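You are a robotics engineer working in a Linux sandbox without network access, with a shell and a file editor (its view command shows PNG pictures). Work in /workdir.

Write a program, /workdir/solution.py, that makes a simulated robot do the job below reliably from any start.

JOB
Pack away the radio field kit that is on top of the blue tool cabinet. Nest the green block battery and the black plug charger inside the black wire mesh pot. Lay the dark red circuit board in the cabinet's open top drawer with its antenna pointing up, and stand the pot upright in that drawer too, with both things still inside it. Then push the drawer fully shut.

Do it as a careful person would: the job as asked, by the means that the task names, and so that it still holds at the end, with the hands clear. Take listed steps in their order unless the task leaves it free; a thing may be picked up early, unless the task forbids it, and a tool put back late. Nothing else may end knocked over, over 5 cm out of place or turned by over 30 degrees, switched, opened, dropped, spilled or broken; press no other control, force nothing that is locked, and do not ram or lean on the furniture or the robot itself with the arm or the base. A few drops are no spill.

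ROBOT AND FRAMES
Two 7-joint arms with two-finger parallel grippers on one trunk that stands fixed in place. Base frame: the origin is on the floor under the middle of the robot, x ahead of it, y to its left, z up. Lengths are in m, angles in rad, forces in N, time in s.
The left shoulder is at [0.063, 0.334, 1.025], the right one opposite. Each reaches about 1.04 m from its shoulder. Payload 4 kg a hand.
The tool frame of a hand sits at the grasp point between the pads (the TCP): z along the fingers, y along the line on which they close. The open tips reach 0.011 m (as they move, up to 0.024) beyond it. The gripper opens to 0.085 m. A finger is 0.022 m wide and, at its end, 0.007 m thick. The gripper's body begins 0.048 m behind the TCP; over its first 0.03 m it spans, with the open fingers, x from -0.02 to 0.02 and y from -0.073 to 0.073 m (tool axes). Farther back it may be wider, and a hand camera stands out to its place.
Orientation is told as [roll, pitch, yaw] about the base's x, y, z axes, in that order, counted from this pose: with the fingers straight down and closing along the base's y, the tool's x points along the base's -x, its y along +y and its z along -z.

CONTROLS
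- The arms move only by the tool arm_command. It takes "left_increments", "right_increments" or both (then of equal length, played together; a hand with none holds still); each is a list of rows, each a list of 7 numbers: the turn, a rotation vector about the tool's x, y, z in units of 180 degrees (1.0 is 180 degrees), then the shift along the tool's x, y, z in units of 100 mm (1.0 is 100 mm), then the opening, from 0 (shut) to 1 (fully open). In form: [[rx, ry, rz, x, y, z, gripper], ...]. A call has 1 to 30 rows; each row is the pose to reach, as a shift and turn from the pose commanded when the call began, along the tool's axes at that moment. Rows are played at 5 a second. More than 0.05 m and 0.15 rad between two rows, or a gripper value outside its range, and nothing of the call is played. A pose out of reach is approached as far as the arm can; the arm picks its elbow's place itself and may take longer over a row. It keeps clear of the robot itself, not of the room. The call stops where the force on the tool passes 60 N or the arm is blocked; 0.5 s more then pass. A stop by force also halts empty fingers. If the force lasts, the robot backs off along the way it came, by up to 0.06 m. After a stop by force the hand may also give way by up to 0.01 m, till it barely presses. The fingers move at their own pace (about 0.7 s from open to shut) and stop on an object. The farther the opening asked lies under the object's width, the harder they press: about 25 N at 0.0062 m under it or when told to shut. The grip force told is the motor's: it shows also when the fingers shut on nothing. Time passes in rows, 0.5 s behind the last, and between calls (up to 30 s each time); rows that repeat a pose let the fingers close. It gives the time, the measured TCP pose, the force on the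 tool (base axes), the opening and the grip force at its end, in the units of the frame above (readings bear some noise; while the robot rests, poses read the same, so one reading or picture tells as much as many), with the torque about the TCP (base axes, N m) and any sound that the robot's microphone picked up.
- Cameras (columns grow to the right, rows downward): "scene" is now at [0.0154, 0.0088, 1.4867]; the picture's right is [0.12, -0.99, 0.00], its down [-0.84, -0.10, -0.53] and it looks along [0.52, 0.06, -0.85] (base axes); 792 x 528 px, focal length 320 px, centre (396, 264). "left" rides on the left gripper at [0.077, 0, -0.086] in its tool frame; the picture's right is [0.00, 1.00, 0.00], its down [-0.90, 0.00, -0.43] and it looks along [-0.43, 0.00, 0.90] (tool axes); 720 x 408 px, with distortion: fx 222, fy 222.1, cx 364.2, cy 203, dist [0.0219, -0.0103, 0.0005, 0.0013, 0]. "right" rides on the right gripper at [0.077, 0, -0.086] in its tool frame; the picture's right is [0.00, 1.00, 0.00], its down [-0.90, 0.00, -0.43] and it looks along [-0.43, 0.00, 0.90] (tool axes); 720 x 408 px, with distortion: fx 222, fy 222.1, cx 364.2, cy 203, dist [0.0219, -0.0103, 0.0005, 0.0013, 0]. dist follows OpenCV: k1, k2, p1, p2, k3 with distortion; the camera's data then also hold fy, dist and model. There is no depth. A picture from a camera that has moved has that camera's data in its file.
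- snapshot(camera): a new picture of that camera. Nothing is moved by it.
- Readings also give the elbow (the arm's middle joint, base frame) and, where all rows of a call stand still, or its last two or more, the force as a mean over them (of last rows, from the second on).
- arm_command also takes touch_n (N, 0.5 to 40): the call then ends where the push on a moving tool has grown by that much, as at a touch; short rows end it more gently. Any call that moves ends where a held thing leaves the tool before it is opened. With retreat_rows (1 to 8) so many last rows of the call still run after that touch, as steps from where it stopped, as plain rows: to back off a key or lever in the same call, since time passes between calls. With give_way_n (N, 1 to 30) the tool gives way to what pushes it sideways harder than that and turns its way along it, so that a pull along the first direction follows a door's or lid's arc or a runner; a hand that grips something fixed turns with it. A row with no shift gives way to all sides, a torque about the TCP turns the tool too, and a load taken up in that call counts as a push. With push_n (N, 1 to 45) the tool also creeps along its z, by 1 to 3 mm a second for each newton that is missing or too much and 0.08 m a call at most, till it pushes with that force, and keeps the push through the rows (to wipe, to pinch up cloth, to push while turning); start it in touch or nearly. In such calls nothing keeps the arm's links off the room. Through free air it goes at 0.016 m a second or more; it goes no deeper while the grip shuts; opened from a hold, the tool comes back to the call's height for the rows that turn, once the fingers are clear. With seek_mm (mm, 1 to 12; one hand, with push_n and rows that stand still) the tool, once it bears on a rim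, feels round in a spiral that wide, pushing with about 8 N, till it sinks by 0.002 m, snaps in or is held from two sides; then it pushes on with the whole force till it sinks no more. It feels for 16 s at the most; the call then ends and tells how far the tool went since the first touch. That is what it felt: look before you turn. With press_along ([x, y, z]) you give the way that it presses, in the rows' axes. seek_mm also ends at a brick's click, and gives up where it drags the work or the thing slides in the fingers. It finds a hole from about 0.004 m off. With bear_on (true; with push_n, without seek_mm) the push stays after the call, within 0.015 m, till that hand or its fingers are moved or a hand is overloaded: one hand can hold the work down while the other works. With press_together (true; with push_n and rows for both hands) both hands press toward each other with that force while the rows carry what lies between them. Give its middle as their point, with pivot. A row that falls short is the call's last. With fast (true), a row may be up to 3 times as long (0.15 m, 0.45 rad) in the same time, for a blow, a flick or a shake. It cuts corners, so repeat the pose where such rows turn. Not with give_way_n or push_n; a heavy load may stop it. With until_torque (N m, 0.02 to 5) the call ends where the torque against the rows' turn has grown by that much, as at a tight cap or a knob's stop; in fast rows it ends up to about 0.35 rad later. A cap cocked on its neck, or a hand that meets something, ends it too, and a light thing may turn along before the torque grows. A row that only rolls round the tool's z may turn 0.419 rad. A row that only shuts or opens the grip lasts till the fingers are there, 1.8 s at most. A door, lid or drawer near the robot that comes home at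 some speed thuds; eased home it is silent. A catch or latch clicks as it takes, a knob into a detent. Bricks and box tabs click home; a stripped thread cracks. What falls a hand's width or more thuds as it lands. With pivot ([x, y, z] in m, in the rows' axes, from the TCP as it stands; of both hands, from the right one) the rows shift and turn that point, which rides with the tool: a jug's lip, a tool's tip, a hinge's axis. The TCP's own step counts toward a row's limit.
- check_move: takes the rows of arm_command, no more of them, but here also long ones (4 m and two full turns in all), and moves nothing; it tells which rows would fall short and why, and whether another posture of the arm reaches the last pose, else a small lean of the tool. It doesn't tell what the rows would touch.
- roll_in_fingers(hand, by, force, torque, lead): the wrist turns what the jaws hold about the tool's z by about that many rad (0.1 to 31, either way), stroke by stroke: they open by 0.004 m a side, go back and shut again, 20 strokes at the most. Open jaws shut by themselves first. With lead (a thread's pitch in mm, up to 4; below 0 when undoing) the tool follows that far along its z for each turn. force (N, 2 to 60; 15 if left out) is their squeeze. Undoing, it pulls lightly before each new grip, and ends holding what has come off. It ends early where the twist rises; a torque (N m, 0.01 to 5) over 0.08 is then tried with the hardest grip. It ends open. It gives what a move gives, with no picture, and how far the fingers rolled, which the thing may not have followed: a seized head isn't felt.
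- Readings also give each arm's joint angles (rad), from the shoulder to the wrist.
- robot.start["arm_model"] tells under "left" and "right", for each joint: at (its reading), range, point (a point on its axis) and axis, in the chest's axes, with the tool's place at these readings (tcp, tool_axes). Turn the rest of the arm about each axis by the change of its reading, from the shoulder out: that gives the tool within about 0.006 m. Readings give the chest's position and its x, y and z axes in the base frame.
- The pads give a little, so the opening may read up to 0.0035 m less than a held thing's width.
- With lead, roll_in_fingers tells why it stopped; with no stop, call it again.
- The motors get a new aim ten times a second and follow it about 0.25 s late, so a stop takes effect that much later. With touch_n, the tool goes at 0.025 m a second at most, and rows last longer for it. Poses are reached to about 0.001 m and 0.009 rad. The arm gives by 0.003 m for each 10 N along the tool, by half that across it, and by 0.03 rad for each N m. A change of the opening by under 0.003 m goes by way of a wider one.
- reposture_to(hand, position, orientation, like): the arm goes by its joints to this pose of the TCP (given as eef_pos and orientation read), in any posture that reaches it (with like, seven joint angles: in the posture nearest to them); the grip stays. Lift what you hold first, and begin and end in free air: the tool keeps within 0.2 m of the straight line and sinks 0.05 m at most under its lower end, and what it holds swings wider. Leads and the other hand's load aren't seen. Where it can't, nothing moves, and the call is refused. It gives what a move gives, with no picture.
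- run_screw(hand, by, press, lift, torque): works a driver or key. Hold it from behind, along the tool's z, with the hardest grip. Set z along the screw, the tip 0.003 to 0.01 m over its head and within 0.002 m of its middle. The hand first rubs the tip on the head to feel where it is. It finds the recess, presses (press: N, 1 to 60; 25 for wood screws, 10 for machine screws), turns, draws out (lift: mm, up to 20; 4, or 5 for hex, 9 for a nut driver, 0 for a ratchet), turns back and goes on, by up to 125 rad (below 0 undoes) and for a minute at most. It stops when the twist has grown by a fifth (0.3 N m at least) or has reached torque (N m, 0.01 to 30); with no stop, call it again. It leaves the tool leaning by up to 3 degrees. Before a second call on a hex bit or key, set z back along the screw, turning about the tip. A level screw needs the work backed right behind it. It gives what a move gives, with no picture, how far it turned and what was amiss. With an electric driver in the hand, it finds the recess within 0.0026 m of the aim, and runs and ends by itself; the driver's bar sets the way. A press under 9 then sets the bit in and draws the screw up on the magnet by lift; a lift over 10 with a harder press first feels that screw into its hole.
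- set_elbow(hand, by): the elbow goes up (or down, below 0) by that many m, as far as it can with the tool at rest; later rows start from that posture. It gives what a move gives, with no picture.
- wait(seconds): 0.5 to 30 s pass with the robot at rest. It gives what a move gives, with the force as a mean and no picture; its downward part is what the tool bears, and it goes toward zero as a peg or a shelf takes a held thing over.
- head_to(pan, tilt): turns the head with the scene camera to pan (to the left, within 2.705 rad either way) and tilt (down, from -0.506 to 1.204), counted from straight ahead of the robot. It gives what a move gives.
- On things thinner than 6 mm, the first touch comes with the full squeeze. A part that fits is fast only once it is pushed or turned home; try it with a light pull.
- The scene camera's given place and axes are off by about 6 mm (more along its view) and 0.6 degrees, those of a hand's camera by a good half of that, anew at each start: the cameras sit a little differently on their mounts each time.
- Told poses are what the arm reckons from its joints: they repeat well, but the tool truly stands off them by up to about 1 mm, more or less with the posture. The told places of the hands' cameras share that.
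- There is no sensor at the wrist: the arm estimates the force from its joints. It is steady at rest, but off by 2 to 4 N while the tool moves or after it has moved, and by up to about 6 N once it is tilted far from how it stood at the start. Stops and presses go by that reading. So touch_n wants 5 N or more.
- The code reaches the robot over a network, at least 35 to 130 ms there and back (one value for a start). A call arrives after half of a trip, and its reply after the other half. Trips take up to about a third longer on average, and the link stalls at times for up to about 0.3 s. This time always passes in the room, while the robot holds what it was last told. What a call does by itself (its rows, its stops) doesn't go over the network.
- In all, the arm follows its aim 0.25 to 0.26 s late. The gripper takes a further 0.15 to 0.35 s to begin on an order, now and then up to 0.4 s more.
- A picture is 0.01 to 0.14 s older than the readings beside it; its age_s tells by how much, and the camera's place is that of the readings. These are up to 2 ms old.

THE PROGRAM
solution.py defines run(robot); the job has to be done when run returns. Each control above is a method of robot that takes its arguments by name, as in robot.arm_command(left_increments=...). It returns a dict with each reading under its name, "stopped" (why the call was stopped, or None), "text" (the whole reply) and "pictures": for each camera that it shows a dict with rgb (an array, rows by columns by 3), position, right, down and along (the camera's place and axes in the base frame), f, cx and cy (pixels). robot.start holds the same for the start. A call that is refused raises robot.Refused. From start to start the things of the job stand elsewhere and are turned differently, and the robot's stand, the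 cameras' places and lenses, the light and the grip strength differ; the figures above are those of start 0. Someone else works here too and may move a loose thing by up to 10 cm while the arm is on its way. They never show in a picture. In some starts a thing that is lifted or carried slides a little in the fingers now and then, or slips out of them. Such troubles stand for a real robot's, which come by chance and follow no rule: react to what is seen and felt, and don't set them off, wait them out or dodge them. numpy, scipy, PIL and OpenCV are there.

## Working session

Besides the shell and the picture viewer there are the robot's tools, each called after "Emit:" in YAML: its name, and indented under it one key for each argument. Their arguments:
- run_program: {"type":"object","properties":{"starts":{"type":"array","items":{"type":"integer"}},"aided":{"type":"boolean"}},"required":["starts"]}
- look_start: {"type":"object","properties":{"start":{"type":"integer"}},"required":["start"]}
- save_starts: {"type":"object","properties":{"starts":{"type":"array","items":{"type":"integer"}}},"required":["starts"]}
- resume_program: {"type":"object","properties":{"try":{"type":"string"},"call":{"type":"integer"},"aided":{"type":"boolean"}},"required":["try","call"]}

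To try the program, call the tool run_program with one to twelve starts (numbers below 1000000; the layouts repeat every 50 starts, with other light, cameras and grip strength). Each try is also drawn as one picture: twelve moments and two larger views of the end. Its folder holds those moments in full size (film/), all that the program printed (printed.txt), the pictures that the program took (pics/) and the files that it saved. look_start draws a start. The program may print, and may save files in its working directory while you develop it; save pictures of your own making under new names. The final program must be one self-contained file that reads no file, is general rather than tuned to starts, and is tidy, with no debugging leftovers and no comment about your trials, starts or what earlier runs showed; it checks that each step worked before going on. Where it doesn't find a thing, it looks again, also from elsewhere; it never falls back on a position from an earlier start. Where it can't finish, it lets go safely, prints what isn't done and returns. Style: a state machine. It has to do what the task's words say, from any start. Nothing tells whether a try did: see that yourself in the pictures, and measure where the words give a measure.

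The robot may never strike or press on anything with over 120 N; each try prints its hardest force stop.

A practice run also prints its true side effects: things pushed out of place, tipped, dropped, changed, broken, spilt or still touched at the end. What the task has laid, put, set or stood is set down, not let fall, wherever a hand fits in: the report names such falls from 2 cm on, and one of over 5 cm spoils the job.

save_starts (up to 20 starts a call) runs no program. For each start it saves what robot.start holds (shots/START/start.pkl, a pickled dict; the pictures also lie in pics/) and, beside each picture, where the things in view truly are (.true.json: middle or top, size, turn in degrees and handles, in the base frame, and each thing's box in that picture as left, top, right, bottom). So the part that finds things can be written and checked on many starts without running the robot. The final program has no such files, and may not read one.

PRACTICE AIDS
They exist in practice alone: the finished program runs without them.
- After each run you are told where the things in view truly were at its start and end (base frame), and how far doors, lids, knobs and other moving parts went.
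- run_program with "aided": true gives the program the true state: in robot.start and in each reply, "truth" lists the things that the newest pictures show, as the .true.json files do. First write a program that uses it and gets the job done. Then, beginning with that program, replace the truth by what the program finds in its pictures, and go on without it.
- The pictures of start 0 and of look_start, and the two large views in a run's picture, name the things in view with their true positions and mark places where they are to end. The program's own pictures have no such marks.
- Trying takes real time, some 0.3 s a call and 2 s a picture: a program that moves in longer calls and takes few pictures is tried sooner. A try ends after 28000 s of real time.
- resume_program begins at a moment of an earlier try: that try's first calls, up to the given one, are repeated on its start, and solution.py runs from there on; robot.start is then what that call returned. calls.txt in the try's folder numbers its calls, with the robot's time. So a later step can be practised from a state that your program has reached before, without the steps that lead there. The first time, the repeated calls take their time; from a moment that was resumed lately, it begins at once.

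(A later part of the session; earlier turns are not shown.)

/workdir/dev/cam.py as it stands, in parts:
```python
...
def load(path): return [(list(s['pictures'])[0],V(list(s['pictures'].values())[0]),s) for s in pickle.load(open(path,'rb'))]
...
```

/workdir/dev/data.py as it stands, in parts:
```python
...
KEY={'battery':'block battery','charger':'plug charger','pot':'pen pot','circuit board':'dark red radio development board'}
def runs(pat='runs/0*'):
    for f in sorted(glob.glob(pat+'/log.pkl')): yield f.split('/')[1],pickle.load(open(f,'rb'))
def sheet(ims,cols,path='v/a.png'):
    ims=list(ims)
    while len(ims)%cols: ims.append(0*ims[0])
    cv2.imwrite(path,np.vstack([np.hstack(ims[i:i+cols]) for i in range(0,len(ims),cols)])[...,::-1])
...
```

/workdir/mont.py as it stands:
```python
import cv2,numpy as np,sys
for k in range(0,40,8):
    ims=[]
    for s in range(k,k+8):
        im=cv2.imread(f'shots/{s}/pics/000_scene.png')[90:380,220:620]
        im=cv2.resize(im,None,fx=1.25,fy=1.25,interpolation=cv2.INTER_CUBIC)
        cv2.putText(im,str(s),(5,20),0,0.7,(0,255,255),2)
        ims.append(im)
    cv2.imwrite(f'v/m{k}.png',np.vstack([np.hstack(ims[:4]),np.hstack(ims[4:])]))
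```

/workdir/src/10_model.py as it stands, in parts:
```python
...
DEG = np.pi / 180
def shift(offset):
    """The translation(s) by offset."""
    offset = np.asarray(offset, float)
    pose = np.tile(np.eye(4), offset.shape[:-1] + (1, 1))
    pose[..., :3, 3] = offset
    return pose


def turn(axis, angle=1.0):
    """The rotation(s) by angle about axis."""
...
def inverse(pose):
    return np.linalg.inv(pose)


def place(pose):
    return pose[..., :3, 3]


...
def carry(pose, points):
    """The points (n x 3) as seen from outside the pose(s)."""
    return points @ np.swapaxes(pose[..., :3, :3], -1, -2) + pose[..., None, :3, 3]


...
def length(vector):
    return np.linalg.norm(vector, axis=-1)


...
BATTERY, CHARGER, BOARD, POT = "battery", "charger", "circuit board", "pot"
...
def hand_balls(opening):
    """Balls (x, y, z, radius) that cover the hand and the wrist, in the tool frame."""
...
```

```bash
cd /workdir && cat src/40_arm.py src/50_job.py
```

```text
# ---------------------------------------------------------------------------- moving

FREE, LOADED, SLOW = (0.030, 0.11), (0.018, 0.07), (0.006, 0.03)  # m and rad for each row
TOUCH = 7.0  # N


class Trouble(Exception):
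    """A step has not worked out; the state machine takes stock and goes on from there."""


def paced(poses, pace):
    """The path after its first pose, cut into rows of at most that length and turn."""
    steps = np.maximum(length(np.diff(place(poses), axis=0)) / pace[0],
                       length(rotation_vector(inverse(poses[:-1]) @ poses[1:])) / pace[1])
    passed = np.r_[0, np.cumsum(steps + 1e-6)]
    marks = np.linspace(0, passed[-1], int(passed[-1]) + 2)[1:]
    index = np.clip(np.searchsorted(passed, marks) - 1, 0, len(steps) - 1)
    share = (marks - passed[index]) / (steps[index] + 1e-6)
    first, last = poses[index], poses[index + 1]
    return (shift(share[:, None] * (place(last) - place(first))) @ first
            @ turn(rotation_vector(inverse(first) @ last), share))


class Link:
    """The robot and its latest readings."""

    def __init__(self, robot):
        self.robot, self.readings = robot, robot.start

    def call(self, control, **arguments):
        try:
            reply = getattr(self.robot, control)(**arguments)
        except self.robot.Refused as refusal:
            raise Trouble(f"{control} was refused: {refusal}") from refusal
        self.readings = {**self.readings, **reply}
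        return reply


class Arm:
    def __init__(self, link, side):
        self.link, self.side, self.opening = link, side, FULL_OPENING
        self.aim = self.pose  # the pose last commanded, from which the next rows count

    def reading(self, name):
        return np.array(self.link.readings[f"{self.side}_{name}"])

    @property
    def pose(self):
        roll, pitch, yaw = self.reading("orientation")
        return shift(self.reading("eef_pos")) @ turn(Z, yaw) @ turn(Y, pitch) @ turn(X, roll) @ FINGERS_DOWN

    @property
    def width(self):
        return float(self.reading("grip_width"))

    def play(self, poses, **options):
        """One call through these poses; returns why it stopped, if it did."""
        steps = inverse(self.aim) @ poses
        rows = np.c_[rotation_vector(steps) / np.pi, place(steps) * 10, np.full(len(steps), self.opening / FULL_OPENING)]
        stopped = self.link.call("arm_command", **{f"{self.side}_increments": rows.tolist()}, **options)["stopped"]
        in_touch = abs(self.reading("ft_force")).max() > TOUCH
        self.aim = poses[-1] if in_touch and not stopped else self.pose
        return stopped

    def grip(self, opening):
        self.opening = float(np.clip(opening, 0, FULL_OPENING))
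        for _ in range(2):
            self.play(np.array([self.aim] * 3))

    def move(self, poses, pace):
        """Goes on from here through the poses, keeping the elbow up and off the walls."""
        rows = paced(np.concatenate([[self.aim], poses]), pace)
        turned = np.cumsum(np.r_[0, difference(rows[:-1], rows[1:])[1]])
        count = max(len(rows) // 28, int(turned[-1] / 1.0)) + 1
        for part in np.array_split(rows, min(count, len(rows))):
            stopped = self.play(part)
            if stopped or difference(self.pose, part[-1])[0] > 0.012:
                raise Trouble(f"the {self.side} arm did not get through: {stopped or 'it fell short'}")
            if length(self.reading("elbow") - elbow_place(self.side, self.pose)) > 0.055:
                self.link.call("set_elbow", hand=self.side, by=0.3)
                self.aim = self.pose

    def feel(self, pose, force=TOUCH):
        """Goes slowly straight to the pose, or until something is touched; returns the distance left."""
        rows = paced(np.array([self.aim, pose]), SLOW)
        for part in np.array_split(rows, len(rows) // 28 + 1):
            if self.play(part, touch_n=force):
                break
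        return difference(self.pose, pose)[0]

    def reposture(self, pose):
        """Goes to the pose by the joints, and there holds the elbow up."""
        angles = Rotation.from_matrix((pose @ FINGERS_DOWN)[:3, :3]).as_euler("xyz")
        stopped = self.link.call("reposture_to", hand=self.side, position=place(pose).tolist(),
                                 orientation=angles.tolist(), like=posture(self.side, pose)[0].tolist())["stopped"]
        self.aim = self.pose
        if stopped:
            raise Trouble(f"the {self.side} arm was stopped: {stopped}")


# ---------------------------------------------------------------------------- the job

PARKED = {"left": shift([0.32, 0.40, 1.15]) @ turn(Z, np.pi) @ FINGERS_DOWN,
          "right": shift([0.32, -0.32, 1.15]) @ turn(Z, np.pi) @ FINGERS_DOWN}
ORDER = (BATTERY, CHARGER, BOARD, POT)
MOST_TROUBLES = 14


class State(Enum):
    BEGIN = auto()
    SURVEY = auto()
    CHOOSE = auto()
    REACH = auto()
    GRASP = auto()
    CARRY = auto()
    NEST = auto()
    SET_DOWN = auto()
    SHUT = auto()
    RECOVER = auto()
    GIVE_UP = auto()
    DONE = auto()


class Job:
    """The state machine: the method of each state does one step, checks it and names the next state."""

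    def __init__(self, robot):
        self.link = Link(robot)
        self.arms = {side: Arm(self.link, side) for side in SIDES}
        self.eyes = Eyes(self.link)
        self.room = Room(hands={side: arm.pose for side, arm in self.arms.items()})
        self.plan = None
        self.holding = False
        self.drawer_shut = False
        self.moves = Counter()  # how often each thing was moved aside
        self.troubles = 0

    def run(self):
        state = State.BEGIN
        while state is not State.DONE:
            try:
                state = getattr(self, state.name.lower())()
            except Trouble as trouble:
                print(f"{state.name}: {trouble}")
                self.troubles += 1
                state = State.RECOVER if self.troubles < MOST_TROUBLES else State.GIVE_UP

    # ------------------------------------------------------------------------ helpers

    @property
    def arm(self):
        return self.arms[self.plan.grasp.side]

    def left_to_do(self):
        return [name for name in ORDER if name not in self.room.nested
                and not (name in (BOARD, POT) and self.room.in_drawer(name))]

    def travel(self, side, pose, opening=None):
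        """Brings an empty hand to the pose, with the other one out of its way."""
        arm = self.arms[side]
        for other in SIDES:
            if other != side and pose is not PARKED[side]:
                self.park(other)
        opening = arm.opening if opening is None else opening
        balls = np.vstack([hand_balls(arm.opening), hand_balls(opening)])
        legs = route(side, arm.pose, pose, balls, self.room.obstacles(side))
        if not legs:
            raise Trouble(f"there is no clear way for the {side} hand")
        arm.move(legs[0], LOADED)
        arm.opening = opening
        arm.move(np.concatenate(legs[1:]), FREE)
        self.room.hands[side] = arm.pose

    def park(self, side):
        if max(difference(self.arms[side].pose, PARKED[side])) > 0.05:
            self.travel(side, PARKED[side])

    def look(self, side, target, distance, roll=None):
        """Takes a picture of the target with a hand's camera, and tells whether it could."""
        roll = posture(side, self.arms[side].pose)[0][6] if roll is None else roll
        for pose in viewpoints(self.room, side, target, distance, roll)[:1]:
            self.travel(side, pose, FULL_OPENING)
            return self.eyes.take(side)
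        return None

    def let_go(self, opening, pose):
        """Opens the fingers and draws the hand back to the pose."""
        self.arm.grip(opening)
        self.holding = False
        self.arm.move([pose], SLOW)

    def check_hold(self):
        """Looks at the thing in the hand, since it may have slid, and notes how it sits there."""
        grasp, arm = self.plan.grasp, self.arm
        hold = self.eyes.held(self.eyes.take(arm.side), grasp, arm.pose) if arm.width > 0.5 * grasp.width else None
        if hold is None:
            raise Trouble(f"the {grasp.name} is not in the hand")
        return replace(grasp, pose=arm.pose, hold=hold, width=arm.width)

    def replan(self, goal, like=None):
        """Plans the rest of the way anew, from how the thing is held now."""
        grasp = self.check_hold()
        plan = delivery(self.room, grasp, goal, like)
        if not plan and goal is not top_places:
            plan = delivery(self.room, grasp, top_places)
        if not plan:
            raise Trouble(f"there is no way to put the {grasp.name} down")
        self.plan = plan

    # ------------------------------------------------------------------------ states

    def begin(self):
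        for side, arm in self.arms.items():
            arm.reposture(PARKED[side])
            self.room.hands[side] = arm.pose
        self.eyes.find_cabinet(self.room)
        return State.SURVEY

    def survey(self):
        """Looks over the cabinet with both hands' cameras and finds what is on it."""
        views = []
        for side, y, rolls in (("right", -0.15, (2.2, 0.0)), ("left", 0.15, (2.2, 0.0))):
            for x, roll in zip((-0.16, -0.04), rolls):
                target = carry(self.room.cabinet, np.array([[x, y, TOP]]))[0]
                views += filter(None, [self.look(side, target, 0.36, roll)])
        self.eyes.survey(self.room, views)
        missing = [name for name in ORDER if name not in self.room.things and name not in self.room.nested]
        if missing:
            raise Trouble(f"the {missing[0]} is not to be seen")
        return State.CHOOSE

    def choose(self):
        """Plans the next step of the job."""
        if not self.left_to_do():
            return State.SHUT
        name = self.left_to_do()[0]
        self.plan = next_plan(replace(self.room, hands=PARKED), name, lambda thing: self.moves[thing] < 2)
        if not self.plan:
            raise Trouble(f"the {name} cannot be reached")
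        return State.REACH

    def reach(self):
        """Brings the fingers before the thing and looks whether it still is where it was."""
        for _ in range(4):
            grasp = self.plan.grasp
            self.travel(grasp.side, grasp.ready, grasp.opening)
            expected = self.room.things[grasp.name]
            self.eyes.update(self.room, self.eyes.take(grasp.side), grasp.name)
            if difference(expected, self.room.things[grasp.name])[0] > 0.015:
                print(f"The {grasp.name} has been moved.")
                return State.CHOOSE
            choices = grasps(self.room, grasp.name, [grasp.side], like=grasp.pose)
            if not choices:
                return State.CHOOSE
            self.plan.grasp = choices[0]
            distance, angle = difference(grasp.pose, choices[0].pose)
            if distance < 0.012 and angle < 10 * DEG:
                return State.GRASP
        raise Trouble(f"the hand finds no steady place before the {self.plan.grasp.name}")

    def grasp(self):
        """Goes in, shuts the fingers on the thing and lifts it a little."""
        grasp, arm = self.plan.grasp, self.arm
        arm.opening = grasp.opening
        arm.move([grasp.ready], SLOW)
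        if arm.feel(grasp.pose) > 0.004:
            arm.move([grasp.ready], SLOW)
            raise Trouble(f"the fingers met something on their way to the {grasp.name}")
        arm.grip(0)
        if not 0.6 * grasp.width < arm.width < grasp.opening:
            self.let_go(grasp.opening, grasp.ready)
            raise Trouble(f"the fingers did not get the {grasp.name}")
        self.holding = True
        arm.move([shift(0.012 * Z) @ grasp.pose @ shift(-0.012 * Z)], SLOW)
        self.replan(self.plan.goal)
        return State.CARRY

    def carry(self):
        """Brings the held thing over its goal, and goes on only when both still are as planned."""
        for _ in range(5):
            plan = self.plan
            self.arm.move(np.concatenate(plan.legs), LOADED)
            if plan.goal is nestings:
                self.eyes.update(self.room, self.eyes.take(self.arm.side), POT)
            self.replan(plan.goal, like=plan.above)
            distance, angle = difference(plan.above, self.plan.above)
            if self.plan.goal is plan.goal and distance < 0.012 and angle < 16 * DEG:
                self.arm.move([self.plan.above], SLOW)
                return State.NEST if plan.goal is nestings else State.SET_DOWN
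        raise Trouble(f"the {self.plan.grasp.name} does not come to rest over its goal")

    def nest(self):
        """Lowers the held thing into the pot as far as it goes, releases it and looks into the pot."""
        plan, arm, name = self.plan, self.arm, self.plan.grasp.name
        arm.feel(plan.down)
        rim = place(self.room.things[POT])[2] + POT_HEIGHT / 2
        if place(arm.pose @ plan.grasp.hold)[2] > max(rim, place(plan.down @ plan.grasp.hold)[2] + 0.005):
            arm.move([plan.above], SLOW)
            raise Trouble(f"the {name} does not go into the pot")
        self.let_go(arm.width + LET_GO, plan.above)
        del self.room.things[name]
        view = self.look(arm.side, place(self.room.things[POT]), 0.22)
        self.eyes.update(self.room, view, POT)
        if not self.eyes.sees_nested(self.room, view, name):
            raise Trouble(f"the {name} is not in the pot")
        self.room.nested.add(name)
        print(f"The {name} is in the pot.")
        return State.CHOOSE

    def set_down(self):
        """Lowers the held thing until it stands, releases it and looks at it."""
        plan, arm, name = self.plan, self.arm, self.plan.grasp.name
        arm.move([shift(min(0.03, difference(plan.above, plan.down)[0]) * Z) @ plan.down], LOADED)
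        arm.feel(shift(-0.012 * Z) @ plan.down)
        if place(arm.pose)[2] - place(plan.down)[2] > 0.015:
            arm.move([plan.above], SLOW)
            raise Trouble(f"the {name} met something on its way down")
        self.room.things[name] = plan.down @ plan.grasp.hold
        self.let_go(arm.width + 2 * LET_GO, shift(APPROACH * Z) @ plan.down)
        self.eyes.update(self.room, self.eyes.take(arm.side), name)
        if plan.goal is top_places:
            self.moves[name] += 1
        elif self.room.in_drawer(name):
            print(f"The {name} is in the drawer.")
        return State.CHOOSE

    def shut(self):
        """Eases the drawer home with the fingertips and looks whether it is shut."""
        for side, before, home in pushes(replace(self.room, hands=PARKED))[:1]:
            arm, way = self.arms[side], self.room.cabinet[:3, 0]
            self.travel(side, before, 0)
            arm.move([shift(-0.012 * way) @ home], SLOW)
            arm.feel(shift(0.012 * way) @ home, force=20)
            self.room.drawer_out = max((place(home) - place(arm.pose)) @ way, 0)
            arm.move([shift(-PUSH_START * way) @ arm.aim], SLOW)
            for name in (BOARD, POT):
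                self.room.things[name] = shift(((place(arm.pose) - place(before)) @ way) * way) @ self.room.things[name]
            self.park(side)
        self.eyes.find_drawer(self.room)
        if self.room.drawer_out > 0.004:
            raise Trouble("the drawer is not shut")
        self.drawer_shut = True
        print("The drawer is shut; the job is done.")
        return State.DONE

    def recover(self):
        """Puts down what is still held, frees the hands and takes stock anew."""
        if self.room.cabinet is None:
            return State.BEGIN
        if self.holding:
            if self.arm.width > 0.5 * self.plan.grasp.width:
                self.replan(top_places)
                return State.CARRY
            self.holding = False
        return State.SURVEY

    def give_up(self):
        print("Not done:", ", ".join(self.left_to_do()))
        return State.DONE


def run(robot):
    Job(robot).run()
```

```bash
cd /workdir && cat dev/aided_eyes.py dev/aided_tail.py dev/data.py dev/cam.py dev/lip.py dev/build_aided.sh; cat dev/mont.py
```

```text
# ---- practice only
import pickle,sys
NAMES={'block battery':BATTERY,'plug charger':CHARGER,'pen pot':POT,'dark red radio development board':BOARD}
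LOG=[]
class Eyes:
    def __init__(s,link):
        s.link=link;s.T={};s.note(link.robot.start)
    def note(s,r):
        now={t['name']:t for t in r.get('truth',[])};s.T.update(now);return now
    def take(s,cam):
        r=s.link.robot.snapshot(camera=cam);now=s.note(r)
        j=JOB[0];f=sys._getframe(1);st=[]
        while f: st.append(f.f_code.co_name);f=f.f_back
        e=dict(cam=cam,pic=r['pictures'][cam],truth=now,known=dict(s.T),stack=st[:4],nested=set(j.room.nested),clock=s.link.readings['clock'])
        if cam!='scene':
            a=j.arms[cam];e.update(tool=a.pose,width=a.width,holding=j.holding)
            if j.plan: e.update(name=j.plan.grasp.name,hold=j.plan.grasp.hold)
        LOG.append(e);return e
    def pose(s,n):
        k=[k for k in NAMES if NAMES[k]==n][0];t=s.T[k]
        if t['tilt']>20 and n==BATTERY: return shift(t['centre'])@turn(Z,t['yaw']*DEG)@turn(X,np.pi/2)
        return shift(t['centre'])@turn(Z,0 if n==POT else t['yaw']*DEG)
    def find_cabinet(s,room):
        s.link.call('head_to',pan=0.0,tilt=0.85);s.take('scene')
        o=s.T['top tool cabinet drawer inside']['top'];C=np.array([o[0]+0.21,o[1],0])
        room.cabinet=shift(C);room.drawer_out=0.2
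        room.beakers=[C[:2]+(-0.026,0.2),C[:2]+(0.114,0.2)];room.cloth=Body([Box((-0.073,-0.272,0.8),(0.155,0.032,0.8485))],shift(C))
    def find_drawer(s,room):
        s.take('scene');room.drawer_out=s.T['top tool cabinet drawer']['now']
    def survey(s,room,views):
        for n in ORDER:
            if n not in room.nested: room.things[n]=s.pose(n)
    def update(s,room,view,name):
        room.things[name]=s.pose(name)
    def held(s,view,grasp,tool):
        k=[k for k in NAMES if NAMES[k]==grasp.name][0];t=s.T[k];P=tool@grasp.hold
        d=np.array(t['centre'])-place(P)
        if length(d)>0.003: print('  held off',grasp.name[:3],np.round(d@tool[:3,:3]*1000),t['tilt'])
        if grasp.name==POT: return grasp.hold
        return inverse(tool)@shift(d)@P
    def sees_nested(s,room,view,name):
        k=[k for k in NAMES if NAMES[k]==name][0];t=s.T[k];d=np.array(t['centre'])-place(room.things[POT])
        print('  nested',np.round(d*1000+(0,0,49)),t['tilt'])
        return length(d[:2])<0.036
JOB=[]

_call=Link.call
def call(self,control,**a):
    off=lambda:round(float((JOB[0].arms[a['hand']].reading('elbow')-elbow_place(a['hand'],JOB[0].arms[a['hand']].pose))[1])*100)
    if control=='set_elbow': o=off()
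    r=_call(self,control,**a)
    if control=='set_elbow': ELB.append(f"{a['hand'][0]}{o}>{off()}")
    CALLS.append((control,{k:v for k,v in a.items() if 'incr' not in k},{k:v for k,v in r.items() if k not in('pictures','truth')}))
    if r['stopped'] and 'touch_n' not in a: print('  STOP',r['clock'],r['stopped'][:90])
    return r
Link.call=call
ELB=[];CALLS=[]
def run(robot):
    j=Job(robot);JOB.append(j)
    try: j.run()
    finally:
        print('elbow',*[e for e in ELB if abs(int(e[1:].split('>')[0]))>7])
        for e in LOG: e['pic']={k:v for k,v in e['pic'].items()}
        pickle.dump(CALLS,open('calls.pkl','wb'))
        pickle.dump(LOG,open('log.pkl','wb'))
import pickle,glob,numpy as np,cv2
KEY={'battery':'block battery','charger':'plug charger','pot':'pen pot','circuit board':'dark red radio development board'}
def runs(pat='runs/0*'):
    for f in sorted(glob.glob(pat+'/log.pkl')): yield f.split('/')[1],pickle.load(open(f,'rb'))
def sheet(ims,cols,path='v/a.png'):
    ims=list(ims)
    while len(ims)%cols: ims.append(0*ims[0])
    cv2.imwrite(path,np.vstack([np.hstack(ims[i:i+cols]) for i in range(0,len(ims),cols)])[...,::-1])
def crop(rgb,c,r,size=240,label='',gamma=0.7):
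    M=np.array([[2*r/size,0,c[0]-r],[0,2*r/size,c[1]-r]],float)
    im=cv2.warpAffine(rgb,M,(size,size),flags=cv2.INTER_CUBIC|cv2.WARP_INVERSE_MAP);im=(255*(im/255.)**gamma).astype(np.uint8)
    cv2.putText(im,label,(2,12),0,0.42,(255,255,0));return im
import numpy as np,cv2,pickle
from scipy.spatial.transform import Rotation as Rot
from scipy.ndimage import map_coordinates
from scipy.optimize import least_squares
class V:
    def __init__(s,p):
        s.rgb=p['rgb'];s.p0=np.array(p['position']);s.R0=np.array([p['right'],p['down'],p['along']]).T
        s.f=np.array([p['f'],p.get('fy',p['f'])]);s.c=np.array([p['cx'],p['cy']]);s.d=np.array(p.get('dist',np.zeros(5)));s.set(np.zeros(6))
    def set(s,e): s.p=s.p0+s.R0@e[:3]; s.R=s.R0@Rot.from_rotvec(e[3:]).as_matrix()
    def proj(s,P):
        Q=(np.asarray(P)-s.p)@s.R; z=np.maximum(Q[...,2],1e-3);x=Q[...,0]/z;y=Q[...,1]/z;r=np.minimum(x*x+y*y,4)
        k1,k2,p1,p2,k3=s.d;g=1+k1*r+k2*r*r
        return np.stack([x*g+2*p1*x*y+p2*(r+2*x*x),y*g+p1*(r+2*y*y)+2*p2*x*y],-1)*s.f+s.c
    def ray(s,uv):
        K=np.array([[s.f[0],0,s.c[0]],[0,s.f[1],s.c[1]],[0,0,1]])
        n=cv2.undistortPoints(np.array(uv,float).reshape(-1,1,2),K,s.d).reshape(-1,2)
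        return np.c_[n,np.ones(len(n))]@s.R.T
    def at(s,uv,z):
        d=s.ray(uv);return s.p+d*((z-s.p[2])/d[:,2])[:,None]
def load(path): return [(list(s['pictures'])[0],V(list(s['pictures'].values())[0]),s) for s in pickle.load(open(path,'rb'))]
def ortho(v,x0,x1,y0,y1,z,res):
    X,Y=np.meshgrid(np.arange(x1,x0,-res),np.arange(y1,y0,-res),indexing='ij')
    uv=v.proj(np.stack([X,Y,np.full_like(X,z)],-1)).astype(np.float32)
    return cv2.remap(v.rgb,uv[...,0],uv[...,1],cv2.INTER_CUBIC)
exec(open('dev/cam.py').read())
S=load('runs/004_start0/shots.pkl')+load('runs/005_start0/shots.pkl')+load('runs/007_start0/shots.pkl')
def lines(v,g):
    cx,cy,hx,hy,h,w=g; out=[]
    for ax,half,oh in((0,hx,hy),(1,hy,hx)):
        for sg in(-1,1):
            c=np.array([cx,cy]); rel=(v.p0[ax]-(0.72,0.01)[ax])*sg; H0=(0.22,0.32)[ax]
            for off,z,pol,ok in((half,0.85 if rel<H0 else 0.85+h,1,True),(half+w,0.85+h,-1,rel<H0-0.02)):
                if not ok: continue
                t=np.linspace(-0.95,0.95,60)*oh
                P=np.zeros((60,3));P[:,ax]=c[ax]+sg*off;P[:,1-ax]=c[1-ax]+t;P[:,2]=z
                n=np.zeros(3);n[ax]=sg*pol; tt=np.zeros(3);tt[1-ax]=1
                out.append((P,n,tt))
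    return [np.concatenate([o[0] for o in out]),np.concatenate([np.tile(o[1],(60,1)) for o in out]),np.concatenate([np.tile(o[2],(60,1)) for o in out])]
def find(v,g,rng):
    P,n,t=lines(v,g);uv=v.proj(P);T=v.proj(P+t*0.001)-uv;N=T[:,::-1]*[1,-1];N/=np.linalg.norm(N,axis=1)[:,None]+1e-9
    N*=np.sign((N*(v.proj(P+n*0.001)-uv)).sum(1))[:,None]
    im=cv2.GaussianBlur(v.rgb[...,2].astype(np.float32)-v.rgb[...,0],(0,0),0.7)
    s=np.arange(-rng,rng+.01,0.25);Q=uv[:,None]+s[None,:,None]*N[:,None]
    pr=map_coordinates(im,[Q[...,1],Q[...,0]],order=3,cval=0);d=pr[:,4:]-pr[:,:-4];k=d.argmax(1)
    H,W=im.shape
    ok=(d.max(1)>8)&(k>0)&(k<d.shape[1]-1)&(uv[:,0]>12)&(uv[:,0]<W-12)&(uv[:,1]>12)&(uv[:,1]<H-12)&((P-v.p)@v.R[:,2]>0.05)
    return ok,uv+s[k+2][:,None]*N,N
Vs=[v for c,v,s in S if c=='left']
for mode in('free','pp'):
  x=np.r_[np.zeros(6),0.72,0.01,0.22,0.32,0.012,0.01,0,0]
  c0=Vs[0].c.copy()
  for rng in(6,4,2.5,2):
    def st(x):
        for v in Vs:v.set(x[:6]);v.c=c0+x[12:14]*1000*(mode=='pp')
    st(x);O=[find(v,x[6:12],rng) for v in Vs]
    def res(x):
        st(x);return np.concatenate([((v.proj(lines(v,x[6:12])[0])-o[1])*o[2]).sum(1)[o[0]] for v,o in zip(Vs,O)])
    r=least_squares(res,x,loss='soft_l1',f_scale=0.4,x_scale=0.002);x=r.x
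  print(len(r.fun),np.round(x*1000,1),np.median(abs(r.fun)))
np.save('dev/cal0.npy',x)
cd /workdir && cat src/10_model.py src/20_plan.py dev/aided_eyes.py src/40_arm.py src/50_job.py dev/aided_tail.py > solution.py
import sys,pickle,cv2,numpy as np,glob
# mont.py run idx...   (no idx: list)
L=pickle.load(open(sorted(glob.glob(f'runs/{sys.argv[1]}*/log.pkl'),key=len)[0] if '/' not in sys.argv[1] else sys.argv[1],'rb'))
if len(sys.argv)==2:
    for i,e in enumerate(L):
        n=e.get('name');k={'battery':'block battery','charger':'plug charger','pot':'pen pot','circuit board':'dark red radio development board'}.get(n)
        t=e['known'].get(k,{})
        print(i,int(e['clock']),e['cam'][0],e['stack'][0],e['stack'][1],n and n[:3],'w%.4f'%e.get('width',0),t.get('centre'),t.get('yaw'),t.get('tilt'))
else:
    ims=[]
    for i in map(int,sys.argv[2:]):
        im=cv2.resize(L[i]['pic']['rgb'],(720,408)).copy();im=(255*(im/255.)**0.75).astype(np.uint8);cv2.putText(im,str(i),(5,20),0,0.7,(255,255,0),2);ims.append(im)
    while len(ims)%2: ims.append(0*ims[0])
    cv2.imwrite('v/a.png',np.vstack([np.hstack(ims[i:i+2]) for i in range(0,len(ims),2)])[...,::-1])
```

```bash
cd /workdir && python3 dev/mont.py 014_start213 && python3 dev/mont.py 014_start213 1 2 3 4 5 6
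```

```text
0 16 s find_cabinet begin None w0.0000 None None None
1 23 r look survey None w0.0851 None None None
2 29 r look survey None w0.0851 None None None
3 42 l look survey None w0.0851 None None None
4 48 l look survey None w0.0851 None None None
5 58 l reach run bat w0.0419 [0.672, -0.077, 0.874] 22.0 0
6 69 l check_hold replan bat w0.0176 [0.666, -0.079, 0.897] 22.0 0
7 75 l carry run bat w0.0176 [0.754, 0.112, 0.997] 64.0 41
8 75 l check_hold replan bat w0.0176 [0.754, 0.112, 0.997] 64.0 41
9 89 l look nest bat w0.0851 [0.741, 0.106, 0.863] 12.0 90
10 116 r reach run cha w0.0605 [0.856, 0.119, 0.862] 96.0 0
11 125 r check_hold replan cha w0.0384 [0.857, 0.111, 0.88] 88.0 0
12 128 r check_hold replan cha w0.0384 [0.751, -0.01, 0.887] 88.0 7
13 130 r check_hold replan cha w0.0384 [0.731, 0.01, 0.886] 88.0 7
14 140 r set_down run cha w0.0488 [0.733, 0.01, 0.862] 86.0 0
15 151 r reach run cha w0.0608 [0.733, 0.01, 0.862] 86.0 0
16 160 r check_hold replan cha w0.0360 [0.732, 0.003, 0.882] 86.0 1
17 170 r carry run cha w0.0360 [0.752, 0.12, 0.998] -157.0 75
18 170 r check_hold replan cha w0.0360 [0.753, 0.12, 0.998] -157.0 75
19 184 r look nest cha w0.0851 [0.759, 0.108, 0.888] -105.0 67
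20 192 r reach run cir w0.0851 [0.706, -0.237, 0.858] -26.0 0
21 200 r check_hold replan cir w0.0605 [0.706, -0.236, 0.881] -26.0 0
22 205 r check_hold replan cir w0.0605 [0.554, -0.166, 0.884] -11.0 0
23 217 r set_down run cir w0.0712 [0.554, -0.164, 0.714] -11.0 0
24 233 l reach run pot w0.0285 [0.746, 0.113, 0.899] -82.0 0
25 243 l check_hold replan pot w0.0056 [0.744, 0.112, 0.922] -79.0 2
26 248 l check_hold replan pot w0.0056 [0.586, 0.08, 0.923] -94.0 2
27 260 l set_down run pot w0.0160 [0.585, 0.082, 0.755] -95.0 0
28 298 s find_drawer shut None w0.0000 None None None
```

View /workdir/v/a.png

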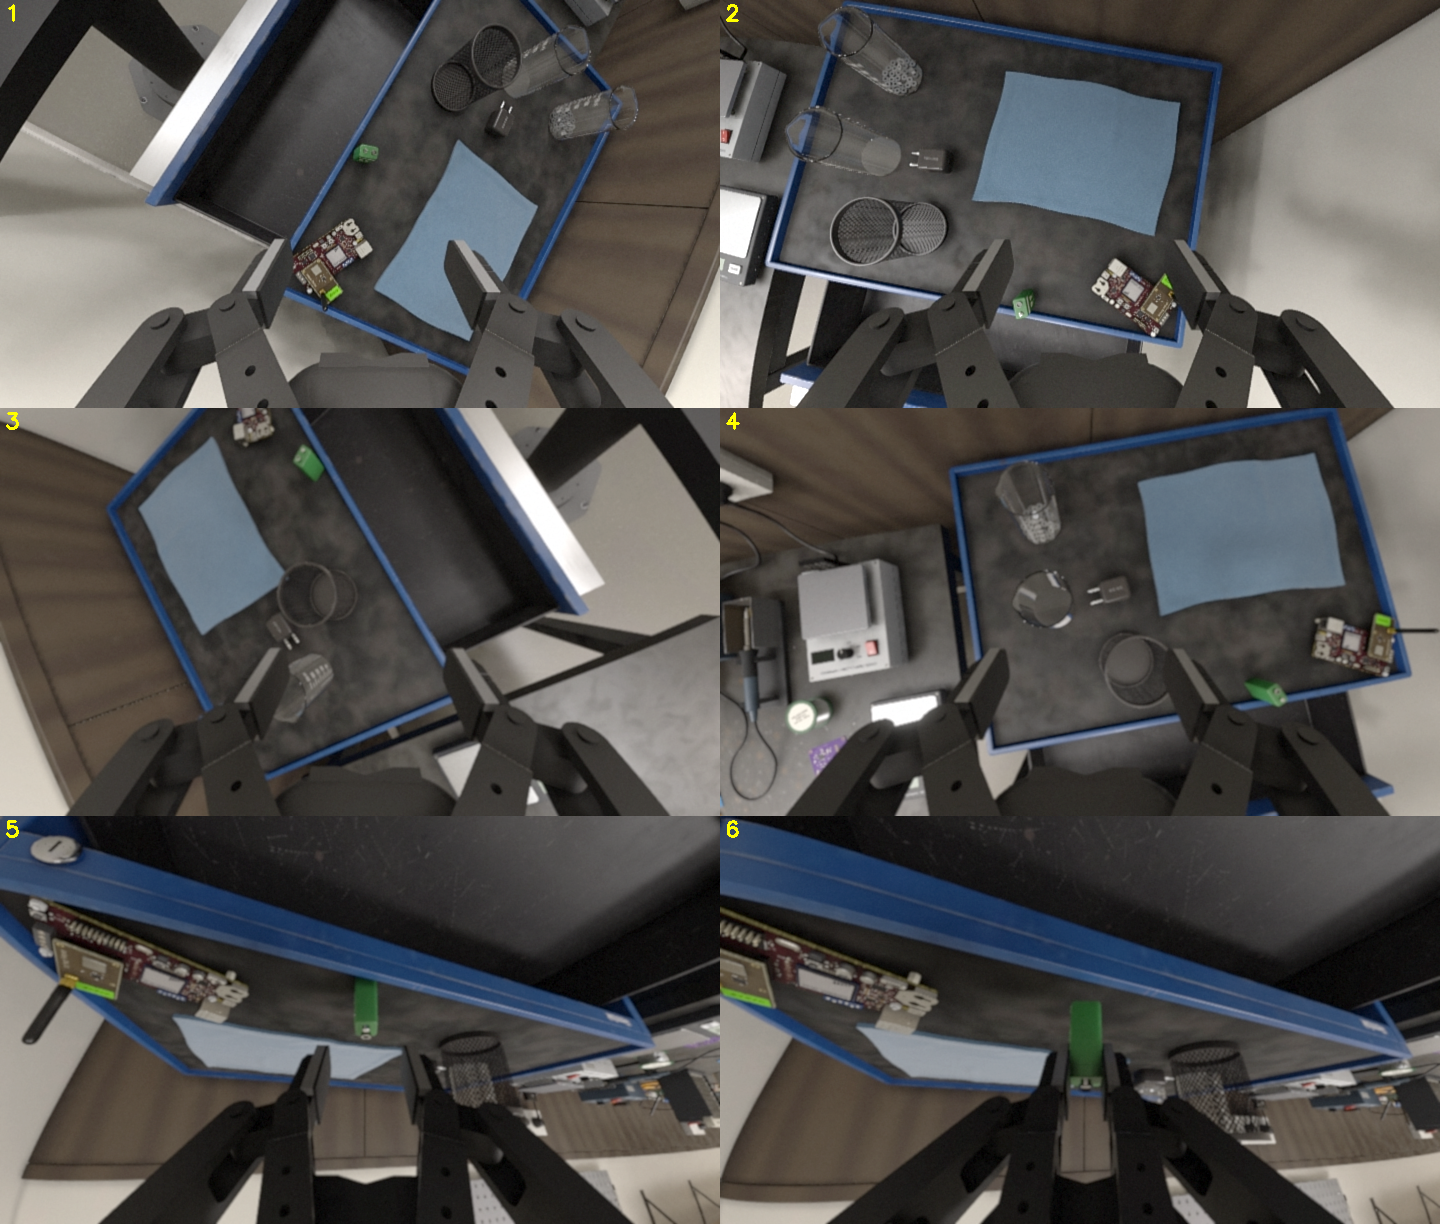

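```bash
cd /workdir && python3 - <<'E'
import pickle,sys
sys.path.insert(0,'dev')
from data import *
L=pickle.load(open('runs/014_start213/log.pkl','rb'))
print({k:(v if k!='rgb' else v.shape) for k,v in L[0]['pic'].items()})
print({k:(v if k!='rgb' else v.shape) for k,v in L[1]['pic'].items()})
for k,v in L[2]['known'].items():
    if any(w in k for w in('battery','charger','pot','radio','drawer','beaker','cloth')): print(k,v)
ims=[]
for n,L in runs():
    im=cv2.resize(L[0]['pic']['rgb'],(396,264),interpolation=cv2.INTER_AREA);cv2.putText(im,n,(2,12),0,0.42,(255,255,0));ims.append(im)
sheet(ims[:20],4)
E
```

```text
{'position': array([ 0.026 , -0.    ,  1.4993]), 'right': array([ 2.e-04, -1.e+00,  0.e+00]), 'down': array([-7.508e-01, -1.000e-04, -6.605e-01]), 'along': array([ 6.605e-01,  1.000e-04, -7.508e-01]), 'f': 311.6, 'cx': 396.0, 'cy': 264.0, 'age_s': 0.117, 'rgb': (528, 792, 3)}
{'position': array([ 0.6252, -0.1656,  1.1972]), 'right': array([0.8332, 0.4925, 0.2517]), 'down': array([ 0.4937, -0.8673,  0.0625]), 'along': array([ 0.2491,  0.0723, -0.9658]), 'f': 222.0, 'cx': 364.2, 'cy': 203.0, 'fy': 222.1, 'dist': array([ 0.0219, -0.0103,  0.0005,  0.0013,  0.    ]), 'model': 'radial', 'age_s': 0.094, 'rgb': (408, 720, 3)}
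block battery {'name': 'block battery', 'centre': [0.672, -0.077, 0.874], 'size': [0.026, 0.018, 0.048], 'yaw': 22.0, 'tilt': 0, 'foot_top_z': [0.85, 0.898]}
pen pot {'name': 'pen pot', 'centre': [0.747, 0.111, 0.899], 'size': [0.08, 0.08, 0.098], 'yaw': -82.0, 'tilt': 0, 'foot_top_z': [0.85, 0.948]}
plug charger {'name': 'plug charger', 'centre': [0.856, 0.119, 0.862], 'size': [0.062, 0.036, 0.024], 'yaw': 96.0, 'tilt': 0, 'foot_top_z': [0.85, 0.874]}
dark red radio development board {'name': 'dark red radio development board', 'centre': [0.706, -0.237, 0.858], 'size': [0.061, 0.116, 0.016], 'yaw': -26.0, 'tilt': 0, 'foot_top_z': [0.85, 0.865]}
top tool cabinet drawer inside {'name': 'top tool cabinet drawer inside', 'top': [0.666, 0.01, 0.706], 'size': [0.58, 0.402], 'yaw': -90.0}
top tool cabinet drawer {'name': 'top tool cabinet drawer', 'centre': [0.569, 0.01, 0.741], 'handles': [[0.413, 0.01, 0.802]], 'moves': 'slides', 'axis': [-1.0, 0.0, 0.0], 'now': 0.2, 'shut_open': [0.0, 0.375]}
radio module {'name': 'radio module', 'centre': [0.715, -0.276, 0.867], 'size': [0.066, 0.031, 0.009], 'yaw': -26.0, 'tilt': 0, 'foot_top_z': [0.862, 0.871]}
blue dust cloth {'name': 'blue dust cloth', 'centre': [0.921, -0.112, 0.853], 'corners': [[1.027, -0.262, 0.855], [1.029, 0.035, 0.853], [0.805, 0.042, 0.855], [0.803, -0.255, 0.854]], 'top_z': 0.855, 'own_corners': [[0.805, 0.042, 0.855], [0.803, -0.255, 0.854], [1.027, -0.262, 0.855], [1.029, 0.035, 0.853]], 'lies_open': 1.0}
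empty beaker {'name': 'empty beaker', 'centre': [0.85, 0.21, 0.897], 'size': [0.075, 0.071, 0.095], 'yaw': -90.0, 'tilt': 0, 'foot_top_z': [0.85, 0.945]}
```

View /workdir/v/a.png

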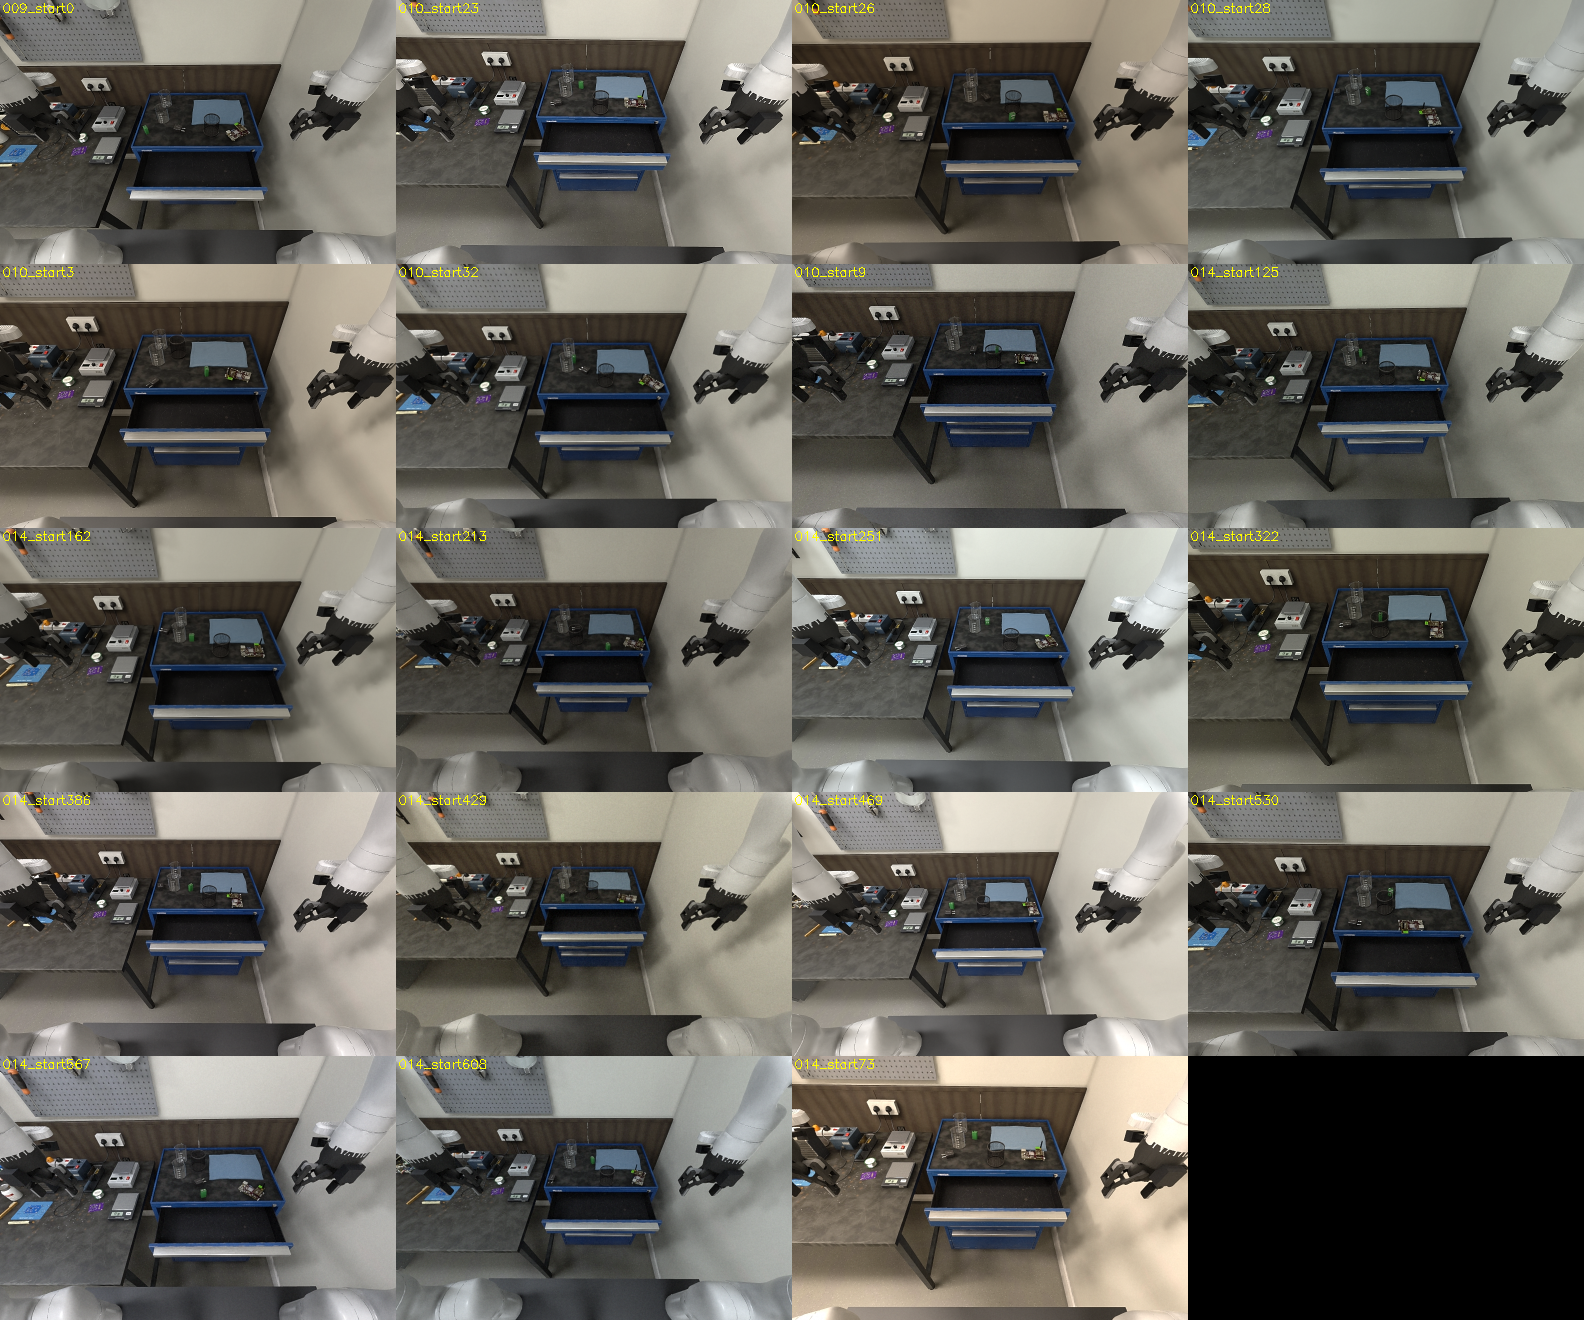

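```bash
cd /workdir && cat > src/30_vision.py <<'E'


# ---------------------------------------------------------------------------- pictures

GREEN, RED, BLUE, LIGHT, GLINT, EDGE, EDGE_ACROSS = range(7)  # the maps made of each picture
FINGER_BALLS = 31  # so many of the hand's balls, the first ones, can show in its camera


def blurred(image, sigma):
    return cv2.GaussianBlur(image, (0, 0), sigma)


def feature_maps(rgb):
    """Colours, lightness, small glints and the edges' directions (as doubled angles), each up to about 1."""
    image = rgb.astype(np.float32)
    greyish = np.ptp(image, axis=-1) < 0.3 * image.max(-1)
    image *= 100 / np.maximum(np.median(image[greyish], axis=0), 20) if greyish.any() else 1
    red, green, blue = np.moveaxis(blurred(image, 0.7), -1, 0)
    scale = np.maximum(np.maximum(red, green), blue) + 20
    light = np.log(image.mean(-1) + 15)
    smooth = blurred(light, 0.7)
    glint = cv2.morphologyEx(smooth, cv2.MORPH_TOPHAT, cv2.getStructuringElement(cv2.MORPH_ELLIPSE, (11, 11)))
    down, right = np.gradient(smooth)
    edge = blurred(np.dstack([right ** 2 - down ** 2, 2 * right * down]), 0.8)
    edge /= (length(edge)[..., None] + 0.03 ** 2) ** 0.75 * 0.15 ** 0.5
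    maps = [(green - np.maximum(red, blue)) / scale / 0.25, (red - green) / scale / 0.25, (blue - red) / scale / 0.45,
            (smooth - blurred(light, 15)) / 0.7, glint / 0.7]
    return np.concatenate([np.tanh(np.maximum(maps, 0)), np.moveaxis(edge, -1, 0)]).astype(np.float32)


class View:
    """A picture without its lens's distortion, and where it was taken from."""

    def __init__(self, camera, picture, mounts, cover=()):
        """mounts holds how each camera truly sits; cover is balls that stand in this one's way."""
        self.camera, self.mounts = camera, mounts
        self.told = shift(picture["position"])
        self.told[:3, :3] = np.transpose([picture["right"], picture["down"], picture["along"]])
        self.focal = np.array([picture["f"], picture.get("fy", picture["f"])])
        self.centre = np.array([picture["cx"], picture["cy"]])
        lens = np.vstack([np.c_[np.diag(self.focal), self.centre], Z])
        self.maps = feature_maps(cv2.undistort(picture["rgb"], lens, np.array(picture.get("dist", np.zeros(5)))))
        self.free = np.zeros(self.maps.shape[1:], np.float32)  # how far one can see at each pixel
        self.free[3:-3, 3:-3] = 10
        for ball in sorted(cover, key=lambda ball: -self.project(ball[None, :3])[1][0]):
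            (pixel,), (depth,) = self.project(ball[None, :3])
            radius = self.focal[0] * ball[3] / depth
            cv2.circle(self.free, pixel.round().astype(int).tolist(), int(radius) + 2, float(depth), -1)

    @property
    def pose(self):
        return self.told @ self.mounts[self.camera]

    def project(self, points, poses=np.eye(4)):
        """The pixels and depths of points that ride on the pose(s)."""
        seen = carry(inverse(self.pose) @ poses, points)
        depth = np.maximum(seen[..., 2], 1e-3)
        return seen[..., :2] / depth[..., None] * self.focal + self.centre, depth

    def on_level(self, pixels, height):
        """Where the pixels' rays meet that height."""
        rays = np.c_[(pixels - self.centre) / self.focal, np.ones(len(pixels))] @ self.pose[:3, :3].T
        return place(self.pose) + rays * ((height - place(self.pose)[2]) / np.minimum(rays[:, 2], -1e-3))[:, None]

    def shows(self, pixels, depth):
        rows, columns = self.free.shape
        return depth < self.free[np.clip(pixels[..., 1], 0, rows - 1).astype(int),
                                 np.clip(pixels[..., 0], 0, columns - 1).astype(int)]

    def sample(self, index, pixels):
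        """The values of the map(s) at the pixels (m x n x 2)."""
        rows, columns = self.free.shape
        stacked = np.clip(pixels[..., 1], 0, rows - 1) + index * rows
        return cv2.remap(self.maps.reshape(-1, columns), pixels[..., 0].astype(np.float32),
                         stacked.astype(np.float32), cv2.INTER_LINEAR)
E
cat > dev/vis.py <<'E'
import sys,pickle,time
sys.path.insert(0,'dev')
for f in ('10_model','20_plan','30_vision'): exec(compile(open(f'src/{f}.py').read(),f,'exec'))
from data import *
def cover(e):
    if e['cam']=='scene': return ()
    b=hand_balls(e['width'])[:FINGER_BALLS];return np.c_[carry(e['tool'],b[:,:3]),b[:,3]]
def mk(e,mounts):
    v=View(e['cam'],e['pic'],mounts,cover(e));p=e['pic']
    v.rgb=cv2.undistort(p['rgb'],np.vstack([np.c_[np.diag(v.focal),v.centre],Z]),np.array(p.get('dist',np.zeros(5))));return v
def fresh(): return {c:np.eye(4) for c in ('scene','left','right')}
def trueC(L):
    o=L[0]['known']['top tool cabinet drawer inside']['top'];return np.array([o[0]+0.21,o[1],0])
def true_pose(e,n):
    t=e['known'][KEY[n]]
    if t['tilt']>20 and n==BATTERY: return shift(t['centre'])@turn(Z,t['yaw']*DEG)@turn(X,np.pi/2)
    return shift(t['centre'])@turn(Z,0 if n==POT else t['yaw']*DEG)
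E
cat > dev/v1.py <<'E'
exec(open('dev/vis.py').read())
L=pickle.load(open('runs/014_start213/log.pkl','rb'))
ims=[]
for i in (2,4):
    t=time.time();v=mk(L[i],fresh());print(time.time()-t)
    m=v.maps
    a=v.rgb.copy();a[v.free<1]=a[v.free<1]//2+(60,0,0)
    ims+=[a,(255*np.dstack([m[RED],m[GREEN],m[BLUE]])).astype(np.uint8),(255*np.dstack([m[LIGHT],m[GLINT],m[GLINT]])).astype(np.uint8),
      cv2.cvtColor(np.dstack([np.arctan2(m[6],m[5])/np.pi*90%180,0*m[0]+200,np.clip(np.hypot(m[5],m[6])*255,0,255)]).astype(np.uint8),cv2.COLOR_HSV2RGB)]
sheet(ims,2)
E
python3 dev/v1.py
```

```text
0.09277701377868652
0.07764434814453125
```

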